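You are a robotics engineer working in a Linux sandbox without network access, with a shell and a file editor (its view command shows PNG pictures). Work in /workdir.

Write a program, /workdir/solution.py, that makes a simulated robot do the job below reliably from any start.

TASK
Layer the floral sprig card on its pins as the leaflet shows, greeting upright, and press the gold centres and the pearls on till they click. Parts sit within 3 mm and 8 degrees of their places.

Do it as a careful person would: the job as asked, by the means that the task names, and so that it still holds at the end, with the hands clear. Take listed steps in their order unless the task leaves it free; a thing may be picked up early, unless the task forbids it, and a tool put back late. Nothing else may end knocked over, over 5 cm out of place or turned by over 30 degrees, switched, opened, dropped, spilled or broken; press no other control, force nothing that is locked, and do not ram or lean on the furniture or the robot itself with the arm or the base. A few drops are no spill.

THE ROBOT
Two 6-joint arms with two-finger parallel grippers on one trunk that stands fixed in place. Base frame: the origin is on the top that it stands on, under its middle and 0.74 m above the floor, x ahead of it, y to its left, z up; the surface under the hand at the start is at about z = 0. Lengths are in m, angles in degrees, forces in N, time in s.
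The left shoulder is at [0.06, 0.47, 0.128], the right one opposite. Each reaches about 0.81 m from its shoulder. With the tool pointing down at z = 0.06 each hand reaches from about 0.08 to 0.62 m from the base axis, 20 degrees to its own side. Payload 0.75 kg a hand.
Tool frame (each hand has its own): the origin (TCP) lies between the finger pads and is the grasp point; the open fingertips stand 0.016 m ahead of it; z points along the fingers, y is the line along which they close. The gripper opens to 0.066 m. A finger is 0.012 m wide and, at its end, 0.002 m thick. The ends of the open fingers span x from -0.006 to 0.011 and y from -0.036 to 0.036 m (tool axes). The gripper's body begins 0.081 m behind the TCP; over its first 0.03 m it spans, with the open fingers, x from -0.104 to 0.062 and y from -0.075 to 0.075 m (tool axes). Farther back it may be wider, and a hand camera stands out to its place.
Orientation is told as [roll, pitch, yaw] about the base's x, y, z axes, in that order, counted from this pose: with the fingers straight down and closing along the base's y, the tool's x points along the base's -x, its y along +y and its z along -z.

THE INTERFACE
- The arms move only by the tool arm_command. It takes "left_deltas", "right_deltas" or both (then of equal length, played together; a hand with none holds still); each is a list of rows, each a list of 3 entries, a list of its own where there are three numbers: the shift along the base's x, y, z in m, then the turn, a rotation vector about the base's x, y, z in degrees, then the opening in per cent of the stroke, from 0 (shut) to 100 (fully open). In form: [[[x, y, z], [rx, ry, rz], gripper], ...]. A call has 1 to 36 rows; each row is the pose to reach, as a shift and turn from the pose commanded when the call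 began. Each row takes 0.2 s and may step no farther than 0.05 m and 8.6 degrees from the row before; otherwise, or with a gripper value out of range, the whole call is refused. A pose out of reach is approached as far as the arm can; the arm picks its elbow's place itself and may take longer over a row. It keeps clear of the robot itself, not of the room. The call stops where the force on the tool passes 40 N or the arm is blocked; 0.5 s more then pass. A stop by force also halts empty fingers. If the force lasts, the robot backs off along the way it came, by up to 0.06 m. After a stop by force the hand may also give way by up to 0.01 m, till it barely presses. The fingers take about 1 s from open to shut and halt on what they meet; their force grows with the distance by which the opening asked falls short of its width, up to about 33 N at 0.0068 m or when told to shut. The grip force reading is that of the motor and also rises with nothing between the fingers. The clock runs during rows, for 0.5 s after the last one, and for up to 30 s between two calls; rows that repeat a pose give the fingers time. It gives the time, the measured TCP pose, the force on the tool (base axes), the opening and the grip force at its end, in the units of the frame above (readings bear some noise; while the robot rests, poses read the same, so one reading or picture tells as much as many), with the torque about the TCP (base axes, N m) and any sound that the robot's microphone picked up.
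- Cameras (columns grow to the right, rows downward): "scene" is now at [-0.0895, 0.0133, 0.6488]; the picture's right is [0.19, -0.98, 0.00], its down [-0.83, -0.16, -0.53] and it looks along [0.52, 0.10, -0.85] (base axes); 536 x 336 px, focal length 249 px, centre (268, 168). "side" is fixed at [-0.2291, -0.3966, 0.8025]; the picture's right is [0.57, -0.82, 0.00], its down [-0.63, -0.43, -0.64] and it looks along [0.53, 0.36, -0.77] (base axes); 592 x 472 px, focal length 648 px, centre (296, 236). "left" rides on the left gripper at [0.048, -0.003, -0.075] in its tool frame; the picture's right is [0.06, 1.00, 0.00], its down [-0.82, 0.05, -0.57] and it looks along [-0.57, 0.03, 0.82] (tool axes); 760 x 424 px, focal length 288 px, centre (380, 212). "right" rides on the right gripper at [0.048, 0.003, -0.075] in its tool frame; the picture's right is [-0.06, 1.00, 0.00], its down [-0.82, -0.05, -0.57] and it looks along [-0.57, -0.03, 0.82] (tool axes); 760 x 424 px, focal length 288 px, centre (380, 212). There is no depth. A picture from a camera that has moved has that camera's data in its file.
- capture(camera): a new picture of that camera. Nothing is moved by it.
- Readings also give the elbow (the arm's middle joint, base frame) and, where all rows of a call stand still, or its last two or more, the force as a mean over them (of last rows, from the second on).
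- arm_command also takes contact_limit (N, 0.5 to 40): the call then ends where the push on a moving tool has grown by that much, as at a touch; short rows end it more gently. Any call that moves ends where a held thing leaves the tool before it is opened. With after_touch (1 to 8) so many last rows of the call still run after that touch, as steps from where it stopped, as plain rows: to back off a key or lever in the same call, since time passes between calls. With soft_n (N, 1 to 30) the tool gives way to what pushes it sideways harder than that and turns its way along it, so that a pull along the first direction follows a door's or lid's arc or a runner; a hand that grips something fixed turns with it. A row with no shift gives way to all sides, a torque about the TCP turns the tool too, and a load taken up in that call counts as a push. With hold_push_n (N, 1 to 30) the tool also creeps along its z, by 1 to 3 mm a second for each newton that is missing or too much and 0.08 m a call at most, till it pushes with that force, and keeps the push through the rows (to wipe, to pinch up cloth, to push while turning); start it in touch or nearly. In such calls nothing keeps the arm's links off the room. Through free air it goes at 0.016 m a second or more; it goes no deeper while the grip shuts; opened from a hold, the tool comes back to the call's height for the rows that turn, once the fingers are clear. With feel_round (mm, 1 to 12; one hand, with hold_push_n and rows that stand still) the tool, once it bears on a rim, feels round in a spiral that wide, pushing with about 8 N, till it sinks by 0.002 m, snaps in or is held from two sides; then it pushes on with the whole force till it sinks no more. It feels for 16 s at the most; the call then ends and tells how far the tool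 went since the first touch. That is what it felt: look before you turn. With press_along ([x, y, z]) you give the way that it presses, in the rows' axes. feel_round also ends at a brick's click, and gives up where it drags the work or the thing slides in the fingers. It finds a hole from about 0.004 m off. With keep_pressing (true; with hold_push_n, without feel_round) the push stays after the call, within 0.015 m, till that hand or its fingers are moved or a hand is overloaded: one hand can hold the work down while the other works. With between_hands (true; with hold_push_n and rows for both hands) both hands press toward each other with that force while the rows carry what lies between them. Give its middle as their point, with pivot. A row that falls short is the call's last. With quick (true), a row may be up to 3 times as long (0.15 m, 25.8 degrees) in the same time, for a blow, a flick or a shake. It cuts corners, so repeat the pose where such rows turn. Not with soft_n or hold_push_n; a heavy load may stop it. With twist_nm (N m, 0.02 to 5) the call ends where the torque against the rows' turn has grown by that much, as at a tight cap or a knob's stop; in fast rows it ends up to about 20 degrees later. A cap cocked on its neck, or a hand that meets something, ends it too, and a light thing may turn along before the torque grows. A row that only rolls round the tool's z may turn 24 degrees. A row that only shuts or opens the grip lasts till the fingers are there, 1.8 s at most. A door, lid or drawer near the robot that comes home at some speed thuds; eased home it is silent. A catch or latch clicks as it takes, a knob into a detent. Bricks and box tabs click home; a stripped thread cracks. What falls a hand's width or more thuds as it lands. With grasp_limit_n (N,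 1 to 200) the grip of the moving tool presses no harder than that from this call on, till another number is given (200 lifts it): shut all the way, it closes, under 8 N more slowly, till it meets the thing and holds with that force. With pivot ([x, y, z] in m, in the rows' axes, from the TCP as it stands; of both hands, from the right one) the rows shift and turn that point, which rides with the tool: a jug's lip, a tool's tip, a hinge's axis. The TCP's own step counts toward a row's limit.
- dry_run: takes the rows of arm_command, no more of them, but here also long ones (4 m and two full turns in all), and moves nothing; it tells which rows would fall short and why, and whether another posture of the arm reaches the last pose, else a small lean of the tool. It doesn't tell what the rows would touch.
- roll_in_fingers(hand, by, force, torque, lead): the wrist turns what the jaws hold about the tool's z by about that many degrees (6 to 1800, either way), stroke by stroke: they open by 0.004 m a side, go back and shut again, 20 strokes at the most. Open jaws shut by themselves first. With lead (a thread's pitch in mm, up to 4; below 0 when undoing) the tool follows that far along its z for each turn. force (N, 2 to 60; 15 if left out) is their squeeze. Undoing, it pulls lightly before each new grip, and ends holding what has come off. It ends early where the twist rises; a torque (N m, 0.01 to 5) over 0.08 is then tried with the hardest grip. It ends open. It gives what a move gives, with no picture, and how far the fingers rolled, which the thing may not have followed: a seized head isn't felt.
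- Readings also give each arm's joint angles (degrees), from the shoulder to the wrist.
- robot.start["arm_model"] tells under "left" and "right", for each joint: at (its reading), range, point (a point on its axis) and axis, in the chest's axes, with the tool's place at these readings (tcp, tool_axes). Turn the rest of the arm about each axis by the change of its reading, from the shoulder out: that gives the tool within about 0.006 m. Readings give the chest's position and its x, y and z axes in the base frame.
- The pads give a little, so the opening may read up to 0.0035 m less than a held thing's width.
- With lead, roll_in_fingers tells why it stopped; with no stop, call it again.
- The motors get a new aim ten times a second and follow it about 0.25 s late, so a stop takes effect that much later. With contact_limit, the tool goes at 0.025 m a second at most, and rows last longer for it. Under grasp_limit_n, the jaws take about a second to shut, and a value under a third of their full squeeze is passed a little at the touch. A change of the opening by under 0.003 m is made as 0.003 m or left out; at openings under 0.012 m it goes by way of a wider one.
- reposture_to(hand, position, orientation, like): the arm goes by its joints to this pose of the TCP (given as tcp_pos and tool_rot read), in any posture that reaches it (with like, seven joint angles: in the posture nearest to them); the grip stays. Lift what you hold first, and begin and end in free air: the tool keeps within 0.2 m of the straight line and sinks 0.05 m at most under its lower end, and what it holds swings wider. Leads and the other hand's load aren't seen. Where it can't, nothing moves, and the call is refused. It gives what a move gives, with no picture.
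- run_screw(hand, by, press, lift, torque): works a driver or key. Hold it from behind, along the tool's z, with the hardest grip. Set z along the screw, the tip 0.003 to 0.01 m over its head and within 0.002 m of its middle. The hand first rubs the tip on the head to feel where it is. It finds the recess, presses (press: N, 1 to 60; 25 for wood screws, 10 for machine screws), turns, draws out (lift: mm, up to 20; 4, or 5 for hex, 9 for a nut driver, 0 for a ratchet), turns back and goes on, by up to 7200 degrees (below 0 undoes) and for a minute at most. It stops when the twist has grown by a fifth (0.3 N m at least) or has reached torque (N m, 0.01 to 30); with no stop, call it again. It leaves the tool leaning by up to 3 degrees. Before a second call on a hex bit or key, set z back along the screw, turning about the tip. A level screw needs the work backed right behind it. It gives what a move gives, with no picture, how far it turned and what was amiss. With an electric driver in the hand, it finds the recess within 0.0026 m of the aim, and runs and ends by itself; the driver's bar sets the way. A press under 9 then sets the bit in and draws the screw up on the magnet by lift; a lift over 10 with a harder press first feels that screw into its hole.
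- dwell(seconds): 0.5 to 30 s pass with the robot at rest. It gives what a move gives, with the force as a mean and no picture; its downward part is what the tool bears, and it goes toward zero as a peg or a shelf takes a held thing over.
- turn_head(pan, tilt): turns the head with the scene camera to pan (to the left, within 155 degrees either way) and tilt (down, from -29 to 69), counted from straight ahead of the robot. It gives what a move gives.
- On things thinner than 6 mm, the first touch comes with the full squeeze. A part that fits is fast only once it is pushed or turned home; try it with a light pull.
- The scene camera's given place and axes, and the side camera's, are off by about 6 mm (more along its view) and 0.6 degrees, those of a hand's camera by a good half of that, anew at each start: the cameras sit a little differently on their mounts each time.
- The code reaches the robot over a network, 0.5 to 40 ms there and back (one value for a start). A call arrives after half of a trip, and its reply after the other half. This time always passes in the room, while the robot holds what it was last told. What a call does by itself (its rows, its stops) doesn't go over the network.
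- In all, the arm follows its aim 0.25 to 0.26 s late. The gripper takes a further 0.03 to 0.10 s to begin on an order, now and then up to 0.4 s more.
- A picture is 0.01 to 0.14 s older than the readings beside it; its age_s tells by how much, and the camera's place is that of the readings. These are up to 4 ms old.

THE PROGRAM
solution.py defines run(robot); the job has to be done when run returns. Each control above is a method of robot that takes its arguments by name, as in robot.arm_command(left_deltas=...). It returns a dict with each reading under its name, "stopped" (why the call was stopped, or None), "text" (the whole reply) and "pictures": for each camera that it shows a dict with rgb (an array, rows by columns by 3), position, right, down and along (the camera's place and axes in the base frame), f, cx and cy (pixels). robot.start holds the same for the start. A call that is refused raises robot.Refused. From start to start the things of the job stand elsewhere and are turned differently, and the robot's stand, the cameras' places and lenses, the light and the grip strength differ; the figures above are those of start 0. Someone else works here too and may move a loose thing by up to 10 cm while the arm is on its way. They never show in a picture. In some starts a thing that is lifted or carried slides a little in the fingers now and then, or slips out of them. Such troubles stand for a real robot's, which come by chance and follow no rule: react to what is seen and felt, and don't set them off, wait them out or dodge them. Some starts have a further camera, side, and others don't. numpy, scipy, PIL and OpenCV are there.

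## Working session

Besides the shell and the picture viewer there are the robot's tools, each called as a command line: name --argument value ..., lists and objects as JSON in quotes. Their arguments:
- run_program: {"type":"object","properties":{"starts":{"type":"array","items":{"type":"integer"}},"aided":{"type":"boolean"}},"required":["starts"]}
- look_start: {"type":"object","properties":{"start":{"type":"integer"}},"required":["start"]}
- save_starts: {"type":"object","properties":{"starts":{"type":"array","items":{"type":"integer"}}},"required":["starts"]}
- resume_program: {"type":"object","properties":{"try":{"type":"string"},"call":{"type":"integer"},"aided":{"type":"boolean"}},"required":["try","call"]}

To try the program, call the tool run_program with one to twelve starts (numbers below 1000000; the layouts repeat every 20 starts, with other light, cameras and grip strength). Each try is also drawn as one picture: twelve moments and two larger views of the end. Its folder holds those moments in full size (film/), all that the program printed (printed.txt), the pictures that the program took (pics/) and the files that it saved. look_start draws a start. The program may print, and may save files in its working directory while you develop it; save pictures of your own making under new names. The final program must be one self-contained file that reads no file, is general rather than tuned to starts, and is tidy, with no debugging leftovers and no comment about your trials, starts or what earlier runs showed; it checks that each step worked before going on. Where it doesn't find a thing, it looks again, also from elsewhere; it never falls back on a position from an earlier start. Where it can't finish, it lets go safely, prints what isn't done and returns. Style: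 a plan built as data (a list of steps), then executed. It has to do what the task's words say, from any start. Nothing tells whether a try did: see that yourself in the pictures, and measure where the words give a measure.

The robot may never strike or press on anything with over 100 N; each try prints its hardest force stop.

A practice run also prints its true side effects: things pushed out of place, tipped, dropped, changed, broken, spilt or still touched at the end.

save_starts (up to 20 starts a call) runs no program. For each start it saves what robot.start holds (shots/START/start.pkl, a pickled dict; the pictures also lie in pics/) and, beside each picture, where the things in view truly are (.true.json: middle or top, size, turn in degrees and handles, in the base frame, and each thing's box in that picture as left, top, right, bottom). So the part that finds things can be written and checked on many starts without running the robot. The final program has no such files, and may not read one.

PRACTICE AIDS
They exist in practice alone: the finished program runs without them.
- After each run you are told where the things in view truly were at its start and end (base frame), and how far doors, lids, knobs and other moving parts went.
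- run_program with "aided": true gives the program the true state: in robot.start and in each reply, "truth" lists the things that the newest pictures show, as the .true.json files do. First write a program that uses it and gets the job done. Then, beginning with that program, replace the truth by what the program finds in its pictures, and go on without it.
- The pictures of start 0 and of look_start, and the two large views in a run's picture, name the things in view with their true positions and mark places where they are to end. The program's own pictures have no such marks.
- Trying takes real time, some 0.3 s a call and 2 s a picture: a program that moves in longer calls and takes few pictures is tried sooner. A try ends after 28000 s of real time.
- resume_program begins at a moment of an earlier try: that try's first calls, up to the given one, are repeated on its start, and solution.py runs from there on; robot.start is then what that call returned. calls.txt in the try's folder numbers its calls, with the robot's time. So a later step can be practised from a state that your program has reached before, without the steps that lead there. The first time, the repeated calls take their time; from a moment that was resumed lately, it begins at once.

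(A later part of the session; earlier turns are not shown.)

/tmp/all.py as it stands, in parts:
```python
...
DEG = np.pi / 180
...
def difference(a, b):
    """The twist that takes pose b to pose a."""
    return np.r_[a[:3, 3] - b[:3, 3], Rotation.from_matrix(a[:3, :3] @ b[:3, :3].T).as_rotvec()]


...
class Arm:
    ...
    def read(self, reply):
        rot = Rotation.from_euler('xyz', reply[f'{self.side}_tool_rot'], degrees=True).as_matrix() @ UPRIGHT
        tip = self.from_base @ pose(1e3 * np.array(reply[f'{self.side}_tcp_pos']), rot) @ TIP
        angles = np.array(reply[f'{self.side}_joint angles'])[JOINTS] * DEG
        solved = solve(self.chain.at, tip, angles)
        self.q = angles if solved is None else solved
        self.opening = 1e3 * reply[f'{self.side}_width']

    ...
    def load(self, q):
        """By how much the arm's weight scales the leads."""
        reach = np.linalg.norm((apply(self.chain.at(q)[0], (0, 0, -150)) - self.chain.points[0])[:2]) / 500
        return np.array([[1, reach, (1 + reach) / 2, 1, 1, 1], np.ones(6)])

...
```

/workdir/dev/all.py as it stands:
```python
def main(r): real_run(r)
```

```bash
cd /workdir; cat dev/lib.py; cat > dev/slides.py <<'EOF'
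exec(open('/workdir/dev/lib.py').read())
import glob,os
for d in sorted(sum((glob.glob(f'/workdir/runs/{a}*') for a in sys.argv[1:]),[])):
    looks,moves=load(os.path.basename(d)); out=[]; prev=None
    for k,st in enumerate(looks):
        if st['held'] and st['held']!='panel':
            if prev is not None and prev['held']==st['held'] and prev['side']==st['side'] and st['call']-prev['call']<12:
                e=difference(st['grip_after'],prev['grip_after']); cap=st['held'][:4] in('cent','pear')
                if np.linalg.norm(e[:3])>0.9 or (not cap and np.linalg.norm(e[3:])>3.5*DEG):
                    out.append(f"   {k} {st['held']} z={(st['after']@st['grip_after'])[2,3]:.0f} d={e[:3].round(1)} r={(e[3:]/DEG).round(0)} open {prev['opening']:.1f}->{st['opening']:.1f}")
            prev=st
        else: prev=None
    print(os.path.basename(d)); print('\n'.join(out)) if out else None
EOF
python3 dev/slides.py 025 026 027 028
```

```text
import sys,pickle,json,time,glob,os; sys.path.insert(0,'/workdir/dev')
exec(compile(''.join(open(f).read() for f in sorted(glob.glob('/workdir/src/[a-y]_*.py'))),'/tmp/all.py','exec')); open('/tmp/all.py','w').write(''.join(open(f).read() for f in sorted(glob.glob('/workdir/src/[a-y]_*.py'))))
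from ld import sheet,load,plot
np.set_printoptions(precision=2,suppress=True,linewidth=220,legacy='1.25')
def draw(view,things,zoom=1):
    im=view.rgb.copy(); im[view.free<.5]*=np.array([1,1,1.6]); im=cv2.resize(np.clip(im,0,255).astype(np.uint8),None,fx=zoom,fy=zoom,interpolation=cv2.INTER_CUBIC)
    for t in things:
        if t.pose is None: continue
        for p in view.project(apply(t.pose,t.shape.outline(view.eye(t.pose))[0])):
            if abs(p).max()<2000: cv2.circle(im,tuple(np.round(((p+.5)*zoom-.5)*16).astype(int)),10,(0,255,255),-1,cv2.LINE_AA,4)
    return im
025_start22
   37 leaves 3 z=34 d=[-0.2  0.  -0.5] r=[-2. -6.  0.] open 14.1->14.1
   39 leaves 3 z=38 d=[-0.1 -0.  -0.7] r=[ 1. -6. -0.] open 14.1->14.1
025_start25
   49 leaves 2 z=43 d=[ 0.  0. -0.] r=[0. 0. 4.] open 14.0->14.0
   88 large orange z=28 d=[-1.4  0.  -0.7] r=[ 0. -7. -0.] open 31.9->32.2
   89 large orange z=29 d=[ 0.1 -0.2 -4.5] r=[ 0. -5. -0.] open 32.2->36.4
   97 large yellow z=33 d=[-0.7  0.  -0.5] r=[-1. -4. -0.] open 29.7->29.7
   105 small pink z=43 d=[-1.8  0.2 -1.1] r=[ -2. -10.   0.] open 28.3->28.3
   124 small orange z=32 d=[-0.4  0.1 -0.2] r=[-1. -5. -0.] open 24.9->24.9
025_start31
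   36 stem z=20 d=[ 1.3 -0.  -0.2] r=[ 1.  3. -0.] open 13.9->13.9
   77 large pink z=23 d=[-0.6 -0.1 -0.8] r=[ 1. -4.  0.] open 37.4->37.4
   84 large orange z=31 d=[-0.8 -0.1 -0.6] r=[ 1. -4. -0.] open 33.1->33.1
   119 small orange z=33 d=[-0.7 -0.1 -0.2] r=[ 1. -4.  0.] open 25.4->25.4
   133 small yellow z=31 d=[-0.4  0.  -0.6] r=[-2. -6. -1.] open 22.1->22.1
   152 centre 2 z=44 d=[ 1.   0.  -2.5] r=[-1. -5. -1.] open 12.2->12.1
   153 centre 2 z=20 d=[ 0.8  0.  -1.9] r=[-1. -4.  5.] open 12.1->12.1
025_start33
   69 large orange z=31 d=[-1.3  0.2 -1.1] r=[-1. -8. -1.] open 32.2->32.5
   70 large orange z=26 d=[-1.   0.2 -0.1] r=[-2. -5. -1.] open 32.5->32.2
   113 centre 1 z=42 d=[-0.6 -0.1  1. ] r=[-5. -3. -1.] open 11.9->11.9
   141 pearl 2 z=16 d=[-0.5  0.   1.1] r=[ 0. -1. -2.] open 11.0->11.0
   145 pearl 2 z=35 d=[-1.2 -0.   0.9] r=[ 1. -6. -1.] open 11.0->11.0
   153 pearl 2 z=32 d=[-0.5 -0.2  0.7] r=[-0.  0. -0.] open 11.3->11.3
   154 pearl 2 z=29 d=[-0.5 -0.1  0.9] r=[-0.  0.  1.] open 11.3->11.3
   155 pearl 2 z=28 d=[-0.6 -0.3  1.1] r=[-1.  1.  1.] open 11.3->11.3
   156 pearl 2 z=29 d=[-0.5 -0.2  0.8] r=[-1.  1. -1.] open 11.3->11.3
026_start22
026_start27
   25 stem z=45 d=[-0.5 -0.1  0.3] r=[2. 0. 5.] open 13.8->13.8
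   28 stem z=30 d=[-0.5 -0.  -0.6] r=[ 1. -3.  1.] open 13.8->13.8
   29 stem z=26 d=[-0.5 -0.  -0.2] r=[ 0. -6. -0.] open 13.8->13.8
   31 stem z=43 d=[-0.2  0.  -0.3] r=[-2. -3.  0.] open 13.8->13.7
   34 stem z=30 d=[-0.4 -0.1 -0.6] r=[ 1. -4.  1.] open 13.7->13.7
   35 stem z=26 d=[-0.5  0.1 -1. ] r=[ 1. -4. -0.] open 13.7->13.7
   44 stem z=34 d=[-0.1 -0.1 -1.3] r=[3. 1. 0.] open 13.8->13.9
   49 stem z=34 d=[-0.5  0.  -4.9] r=[-1. -0.  0.] open 13.8->14.0
   96 large pink z=31 d=[ 1.2  0.4 -7.1] r=[-1. -7.  0.] open 37.9->41.8
   98 large pink z=26 d=[-1.5  0.1 -1.6] r=[  2. -10.   1.] open 41.8->42.1
026_start31
   64 large pink z=32 d=[ 0.4  0.2 -8.3] r=[ 0. -2. -1.] open 37.6->41.8
   72 large orange z=24 d=[-0.7  0.1 -0.3] r=[-1. -4. -0.] open 32.6->32.2
   107 small yellow z=31 d=[-0.6 -0.  -0.8] r=[ 0. -7.  0.] open 22.1->22.1
   115 centre 2 z=31 d=[-4.3  0.2  0.4] r=[  1. -24.  -3.] open 12.2->12.2
   117 centre 2 z=48 d=[ 5.3 -0.3 -1.2] r=[ 1. 28. -3.] open 12.2->12.2
   122 centre 2 z=31 d=[-4.2  0.   0.6] r=[ -2. -24.   5.] open 12.2->12.2
   123 centre 2 z=30 d=[-0.9  0.1  1.4] r=[ 2. -0. -4.] open 12.2->12.2
   124 centre 2 z=22 d=[ 4.7  0.  -1.5] r=[-0. 22.  1.] open 12.2->12.2
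   131 centre 2 z=30 d=[-5.2  0.3  0.7] r=[ -2. -29.   3.] open 11.9->11.9
   132 centre 2 z=29 d=[-0.6  0.1  0.7] r=[ 2. -1. -5.] open 11.9->11.9
   133 centre 2 z=15 d=[-0.8  0.1  1.1] r=[-2.  0.  4.] open 11.9->11.9
   140 centre 2 z=34 d=[-4.1  0.1  0.3] r=[ -0. -24.  -3.] open 12.1->12.1
   141 centre 2 z=30 d=[-1.1  0.1  0.1] r=[-2. -3.  6.] open 12.1->12.1
   142 centre 2 z=29 d=[-1.1  0.1  1. ] r=[ 0. -1. -2.] open 12.1->12.1
   150 centre 2 z=31 d=[-4.4  0.   0.1] r=[ -1. -27.   4.] open 12.1->12.1
   151 centre 2 z=30 d=[-0.8  0.   1. ] r=[ 1. -1. -2.] open 12.1->12.1
026_start33
   61 large pink z=26 d=[-1.  -0.  -0.8] r=[ 0. -6.  0.] open 37.7->37.7
   103 small yellow z=31 d=[-0.4  0.  -0.4] r=[-0. -6. -0.] open 22.0->22.0
   113 centre 1 z=25 d=[-5.6  0.1  4.3] r=[  1. -17.  -6.] open 11.9->11.9
   115 centre 1 z=13 d=[-2.5 -0.4  3.5] r=[  0.  -6. -10.] open 11.9->11.9
   122 centre 1 z=30 d=[-4.6  0.1  2.7] r=[ -2. -20.   4.] open 12.2->12.2
   123 centre 1 z=30 d=[-0.6  0.1  0.8] r=[-0. -1.  3.] open 12.2->12.2
   124 centre 1 z=18 d=[-0.7  0.1  1.1] r=[ 1. -1. -6.] open 12.2->12.2
   130 centre 1 z=34 d=[-3.4  0.   0.7] r=[  0. -19.  -3.] open 12.2->12.2
   132 centre 1 z=37 d=[ 5.3  0.  -3.9] r=[-1. 23. -1.] open 12.2->12.2
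   141 centre 1 z=28 d=[-4.7  0.1  2.1] r=[  2. -22.  -5.] open 12.2->12.2
   142 centre 1 z=27 d=[-1.2  0.1  1.8] r=[-3. -1.  7.] open 12.2->12.2
027_start22
   71 large orange z=33 d=[-1.3 -0.3 -2.9] r=[ 1. -9. -0.] open 33.2->33.0
   104 small orange z=32 d=[-0.3 -0.   0.2] r=[ 1. -4. -0.] open 25.1->25.3
   112 small yellow z=30 d=[-0.1 -0.  -0.6] r=[-1. -5. -0.] open 22.0->21.8
027_start24
   61 large pink z=29 d=[-0.9  0.1 -0.3] r=[-1. -5. -0.] open 37.5->37.5
   68 large orange z=31 d=[-0.8 -0.  -0.1] r=[-0. -3. -1.] open 32.1->32.1
   78 large yellow z=28 d=[-0.8 -0.  -0.8] r=[ 0. -4.  0.] open 29.7->29.7
   89 small pink z=31 d=[-0.9 -0.  -0.2] r=[-0. -5.  0.] open 28.4->28.4
   97 small orange z=34 d=[ 0.   0.  -0.2] r=[ 2. -3.  1.] open 24.8->24.8
   98 small orange z=34 d=[-0.6 -0.1 -0.5] r=[ 0. -5. -0.] open 24.8->24.8
   99 small orange z=32 d=[-0.9 -0.1 -0.8] r=[ 0. -5. -0.] open 24.8->24.8
   108 small yellow z=31 d=[-0.4  0.  -0.8] r=[-1. -7. -0.] open 21.9->21.9
027_start27
   43 leaves 1 z=31 d=[ 0.3 -0.  -0. ] r=[-0.  6.  0.] open 14.0->14.2
   75 large orange z=33 d=[-1.1  0.1 -0.7] r=[-1. -7. -0.] open 32.2->32.2
   76 large orange z=30 d=[-1.3  0.1 -0.3] r=[-1. -7. -0.] open 32.2->32.0
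   91 small pink z=40 d=[-0.8 -0.   1.2] r=[ 1. -1.  0.] open 28.6->28.6
   93 small pink z=31 d=[-1.2 -0.1 -1.3] r=[-1. -9. -1.] open 28.6->28.7
   110 small yellow z=30 d=[-0.3  0.  -0.3] r=[ 1. -5.  0.] open 22.0->22.0
   169 pearl 2 z=39 d=[ 1.2 -0.1 -1.7] r=[-1.  5.  0.] open 10.8->10.8
   173 pearl 2 z=31 d=[ 1.7  0.1 -2.5] r=[-1.  5.  0.] open 10.8->10.9
   179 pearl 2 z=36 d=[ 1.8  0.  -1.4] r=[-0.  5. -0.] open 10.9->10.9
   185 pearl 2 z=26 d=[ 0.8 -0.  -1.2] r=[-0.  2. -0.] open 10.9->10.9
   187 pearl 2 z=15 d=[ 0.2 -0.  -1.3] r=[ 0. -8. -1.] open 10.9->10.9
   194 pearl 2 z=24 d=[ 0.4  0.  -0.8] r=[ 1.  2. -0.] open 10.8->10.8
   201 pearl 1 z=38 d=[ 0.9 -0.  -1.5] r=[ 3.  5. -1.] open 11.0->11.0
   214 pearl 1 z=37 d=[ 1.   0.1 -1.5] r=[ 2.  6. -1.] open 10.8->10.8
027_start29
   39 leaves 2 z=40 d=[ 0.  -0.1  2.3] r=[ 0.  1. -2.] open 14.1->13.8
   58 large pink z=30 d=[-0.9 -0.1 -0.3] r=[ 1. -5.  1.] open 37.8->37.8
   65 large orange z=30 d=[-1.8  0.  -1. ] r=[ -1. -10.  -0.] open 32.4->32.4
   73 large yellow z=29 d=[-0.7 -0.  -0.5] r=[ 0. -4. -0.] open 30.0->30.0
027_start31
   57 large pink z=31 d=[-0.8  0.1 -0.3] r=[-1. -5. -0.] open 38.0->38.0
   58 large pink z=28 d=[-1.7  0.1 -1. ] r=[-1. -9. -1.] open 38.0->37.8
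   65 large orange z=32 d=[-1.   0.1 -0.8] r=[-1. -6. -0.] open 32.6->32.6
   66 large orange z=30 d=[-1.   0.  -2.5] r=[ 1. -7. -0.] open 32.6->32.9
   71 large yellow z=42 d=[-3.4 -0.  -0.1] r=[-1. -4.  4.] open 30.1->29.9
   82 small pink z=30 d=[-0.6  0.  -0.1] r=[ 0. -4. -0.] open 29.0->28.8
   97 small yellow z=32 d=[-0.4 -0.  -0.1] r=[ 0. -7.  0.] open 22.1->22.1
   98 small yellow z=30 d=[-0.8 -0.  -0.4] r=[ 0. -5.  0.] open 22.1->22.1
   139 pearl 1 z=37 d=[ 1.  -0.  -1.3] r=[-1.  9.  0.] open 11.0->11.0
   160 pearl 2 z=31 d=[ 1.5  0.1 -3.2] r=[-1.  7.  1.] open 11.0->11.0
027_start33
   50 leaves 2 z=43 d=[ 0.1 -0.   0.1] r=[-1. -0.  9.] open 13.9->13.9
   74 large pink z=31 d=[-1.2  0.  -0.6] r=[ 0. -7.  0.] open 37.7->37.7
   75 large pink z=29 d=[-0.8  0.  -0.4] r=[-0. -5. -0.] open 37.7->37.7
   83 large orange z=30 d=[-0.9  0.1 -0.3] r=[-1. -5. -0.] open 31.9->32.2
   91 large yellow z=29 d=[-0.8 -0.  -0.2] r=[ 0. -4. -0.] open 29.9->29.9
   116 small yellow z=30 d=[-0.2 -0.  -0.3] r=[ 1. -3.  0.] open 22.0->22.0
028_start22
   62 large pink z=30 d=[-0.6  0.2 -0.3] r=[-1. -4. -0.] open 37.6->37.4
   70 large orange z=31 d=[-0.6 -0.1 -0.2] r=[ 1. -3.  0.] open 32.1->32.1
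   71 large orange z=29 d=[-1.3  0.  -0.7] r=[-0. -7. -0.] open 32.1->31.9
   95 small orange z=34 d=[-0.   0.  -0.2] r=[ 1. -3. -0.] open 25.3->25.3
028_start23
   59 large pink z=32 d=[-0.5  0.1 -4.7] r=[ 1. -9.  0.] open 37.4->38.4
   67 large orange z=27 d=[-1.6  0.1 -0.8] r=[-1. -8. -0.] open 32.2->32.0
   75 large yellow z=30 d=[-0.8 -0.  -1.1] r=[ 1. -5. -0.] open 29.8->29.8
   84 small pink z=27 d=[-1.3  0.  -0.7] r=[-0. -8. -0.] open 28.8->28.6
   100 small yellow z=33 d=[-0.1 -0.  -0.1] r=[ 0. -4. -0.] open 21.8->21.8
   101 small yellow z=31 d=[-0.5  0.  -0.2] r=[-0. -4.  0.] open 21.8->21.8
028_start24
   58 large pink z=30 d=[-2.1  0.1 -0.1] r=[-0. -9.  1.] open 37.5->37.5
   84 small pink z=31 d=[-0.9 -0.  -0.1] r=[ 1. -4.  0.] open 28.4->28.4
   94 small orange z=32 d=[-0.1  0.1 -0.1] r=[ 1. -4.  0.] open 24.8->24.8
   104 small yellow z=30 d=[-0.  -0.  -0.3] r=[-0. -4.  0.] open 21.6->21.6
028_start26
   52 leaves 1 z=44 d=[ 0.1 -0.   0.1] r=[0. 0. 6.] open 13.9->13.9
   64 large pink z=28 d=[-0.9  0.  -0.4] r=[-0. -5. -0.] open 37.9->37.9
   71 large orange z=32 d=[-1.1  0.1 -0.5] r=[-0. -6. -1.] open 32.5->32.5
   72 large orange z=30 d=[-0.7  0.1 -0. ] r=[-1. -4. -0.] open 32.5->32.4
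028_start29
   68 large orange z=29 d=[-1.6  0.1 -0.8] r=[-1. -9. -1.] open 32.4->32.1
   76 large yellow z=30 d=[-0.6 -0.1 -0.4] r=[ 1. -3.  0.] open 30.0->30.0
   83 small pink z=31 d=[-0.8  0.  -0.6] r=[ 0. -5. -0.] open 28.2->28.2
   84 small pink z=30 d=[-0.8  0.   0.1] r=[-0. -4.  0.] open 28.2->27.9
   101 small yellow z=31 d=[-0.5 -0.  -0.3] r=[ 0. -5.  0.] open 21.9->21.9
028_start30
   41 leaves 2 z=31 d=[ 0.   0.  -0.2] r=[-1.  1. -5.] open 14.1->14.1
   70 large pink z=27 d=[ 0.4 -0.7  0.3] r=[ 5. -1.  0.] open 37.6->37.6
   79 large orange z=29 d=[-1.5  0.1 -0.8] r=[-1. -9. -1.] open 32.3->32.3
   101 small orange z=43 d=[ 1.8 -0.1  1. ] r=[-0. -3. -2.] open 26.0->25.2
028_start32
   59 large pink z=29 d=[-1.9 -0.  -0.9] r=[ -0. -11.  -0.] open 38.0->38.0
   67 large orange z=29 d=[-1.2  0.1 -0.6] r=[-0. -7.  0.] open 31.9->31.9
   102 small yellow z=31 d=[-0.9  0.  -0.7] r=[ 0. -8.  0.] open 22.0->22.0
   103 small yellow z=29 d=[-0.6  0.  -0.1] r=[ 0. -4.  0.] open 22.0->22.0
028_start34
   59 large pink z=31 d=[-0.9 -0.1 -0.7] r=[ 1. -6.  1.] open 38.0->38.0
   60 large pink z=29 d=[-0.8 -0.1 -0.2] r=[ 0. -4.  0.] open 38.0->37.8
   70 large orange z=30 d=[-1.6  0.1 -1.1] r=[-1. -9.  1.] open 32.6->32.4
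028_start35
   38 leaves 2 z=44 d=[-0.1  0.   0. ] r=[-0.  1.  4.] open 13.9->13.9
   77 large yellow z=29 d=[-0.8 -0.1 -1.3] r=[ 1. -5. -0.] open 29.6->29.8
   84 small pink z=30 d=[-0.4 -0.1  0.5] r=[-1. -4.  0.] open 28.3->28.3
   92 small orange z=33 d=[-0.1 -0.  -0.4] r=[ 1. -5.  0.] open 24.9->24.9
   105 small yellow z=31 d=[ 0.1 -0.  -0.7] r=[-1. -4. -0.] open 21.9->21.9
028_start36
   25 stem z=30 d=[-0.7  0.  -0.8] r=[-0. -1. -0.] open 14.0->14.0
   32 leaves 3 z=32 d=[-0.   0.  -0.7] r=[ 0. -6. -0.] open 14.0->14.0
   57 large pink z=29 d=[-3.1  0.2 -1.6] r=[ -2. -18.  -1.] open 37.5->37.5
   66 large orange z=30 d=[-1.5  0.  -0.8] r=[-0. -8.  1.] open 32.2->31.9
   91 small orange z=29 d=[-0.2  0.  -0.1] r=[-1. -4.  0.] open 24.9->24.9
   100 small yellow z=29 d=[-0.4  0.1 -0.2] r=[-1. -3. -1.] open 21.8->21.8
```

View /workdir/runs/028_start30/film.png

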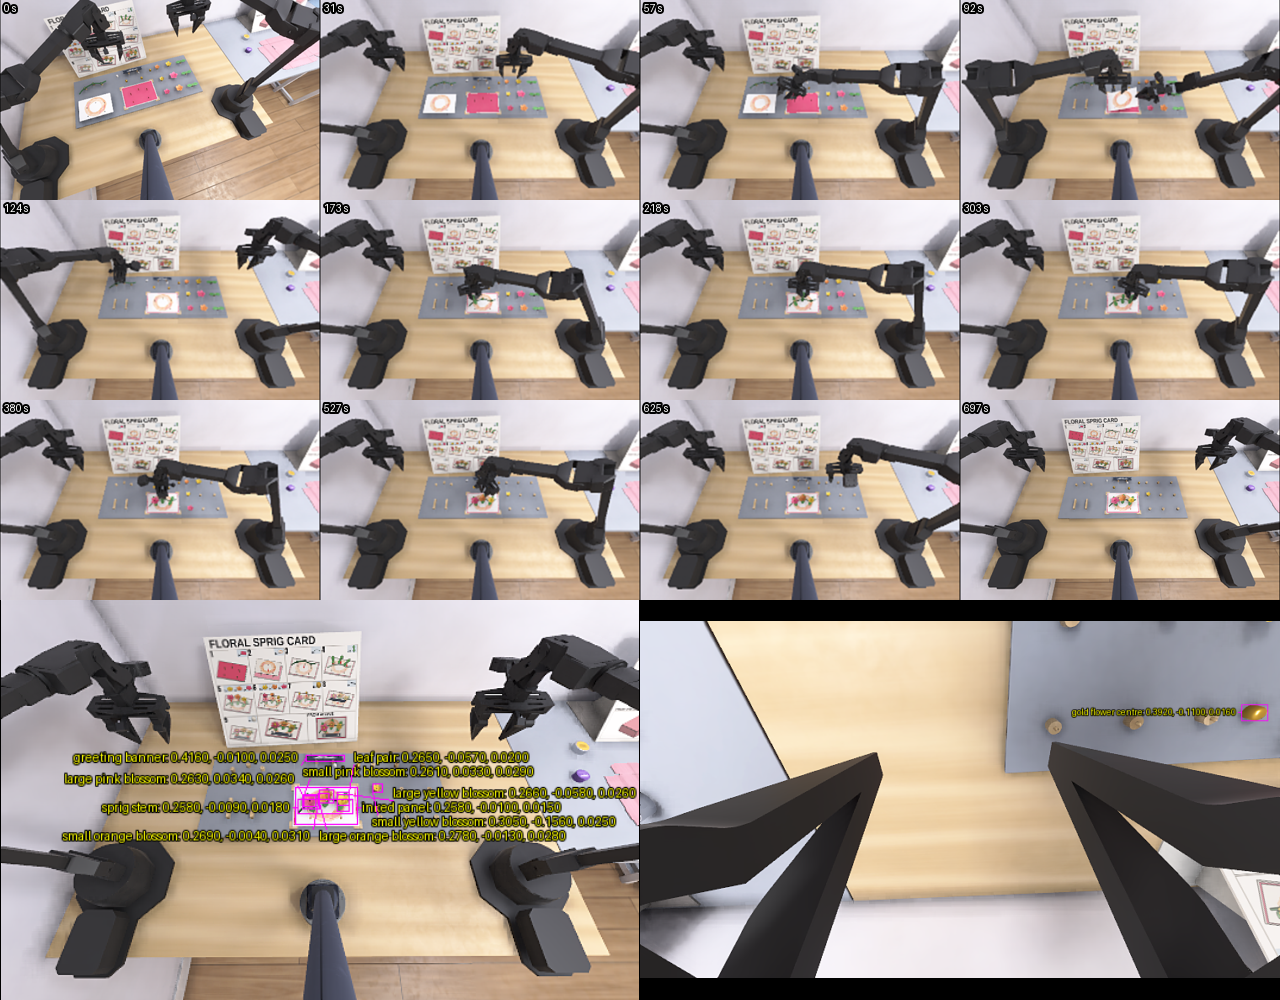

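```bash
cd /workdir; cat > /tmp/a.py <<'EOF'
exec(open('/workdir/dev/lib.py').read())
looks,moves=load('028_start30')
for k in (104,105,106,113):
    for t in looks[k]['truth']:
        if 'orange' in t['name']: print(k,t)
EOF
python3 /tmp/a.py; python3 dev/show.py 028_start30 107 108 109 110 raw=1 cols=2; tail -12 runs/028_start30/calls.txt | cut -c1-200; sed -n 400,407p runs/028_start30/calls.txt | cut -c1-250
```

```text
104 {'name': 'large orange blossom', 'centre': [0.279, -0.014, 0.026], 'size': [0.038, 0.038, 0.01], 'yaw': -72.0, 'tilt': 0, 'foot_top_z': [0.022, 0.031]}
104 {'name': 'small orange blossom', 'centre': [0.277, -0.012, 0.047], 'size': [0.027, 0.028, 0.009], 'yaw': 180.0, 'tilt': 3, 'foot_top_z': [0.041, 0.052]}
105 {'name': 'large orange blossom', 'centre': [0.278, -0.013, 0.028], 'size': [0.038, 0.038, 0.01], 'yaw': -72.0, 'tilt': 18, 'foot_top_z': [0.016, 0.041]}
105 {'name': 'small orange blossom', 'centre': [0.269, -0.004, 0.031], 'size': [0.027, 0.028, 0.009], 'yaw': -143.0, 'tilt': 11, 'foot_top_z': [0.024, 0.039]}
106 {'name': 'large orange blossom', 'centre': [0.278, -0.013, 0.028], 'size': [0.038, 0.038, 0.01], 'yaw': -72.0, 'tilt': 18, 'foot_top_z': [0.016, 0.041]}
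106 {'name': 'small orange blossom', 'centre': [0.269, -0.004, 0.031], 'size': [0.027, 0.028, 0.009], 'yaw': -143.0, 'tilt': 11, 'foot_top_z': [0.024, 0.039]}
113 {'name': 'large orange blossom', 'centre': [0.278, -0.013, 0.028], 'size': [0.038, 0.038, 0.01], 'yaw': -72.0, 'tilt': 18, 'foot_top_z': [0.016, 0.041]}
113 {'name': 'small orange blossom', 'centre': [0.269, -0.004, 0.031], 'size': [0.027, 0.028, 0.009], 'yaw': -143.0, 'tilt': 11, 'foot_top_z': [0.024, 0.039]}
458 668.5 s arm_command
459 676.3 s arm_command
460 677.0 s arm_command
461 677.0 s capture
462 685.0 s arm_command
463 685.7 s arm_command
464 688.3 s arm_command
465 688.3 s capture
466 690.9 s arm_command
467 693.6 s arm_command
468 693.7 s capture
469 696.5 s arm_command
400 514.0 s capture
401 515.6 s arm_command
402 517.2 s arm_command
403 518.8 s arm_command
404 520.3 s arm_command
405 521.7 s arm_command
406 521.7 s capture
407 523.0 s arm_command
```

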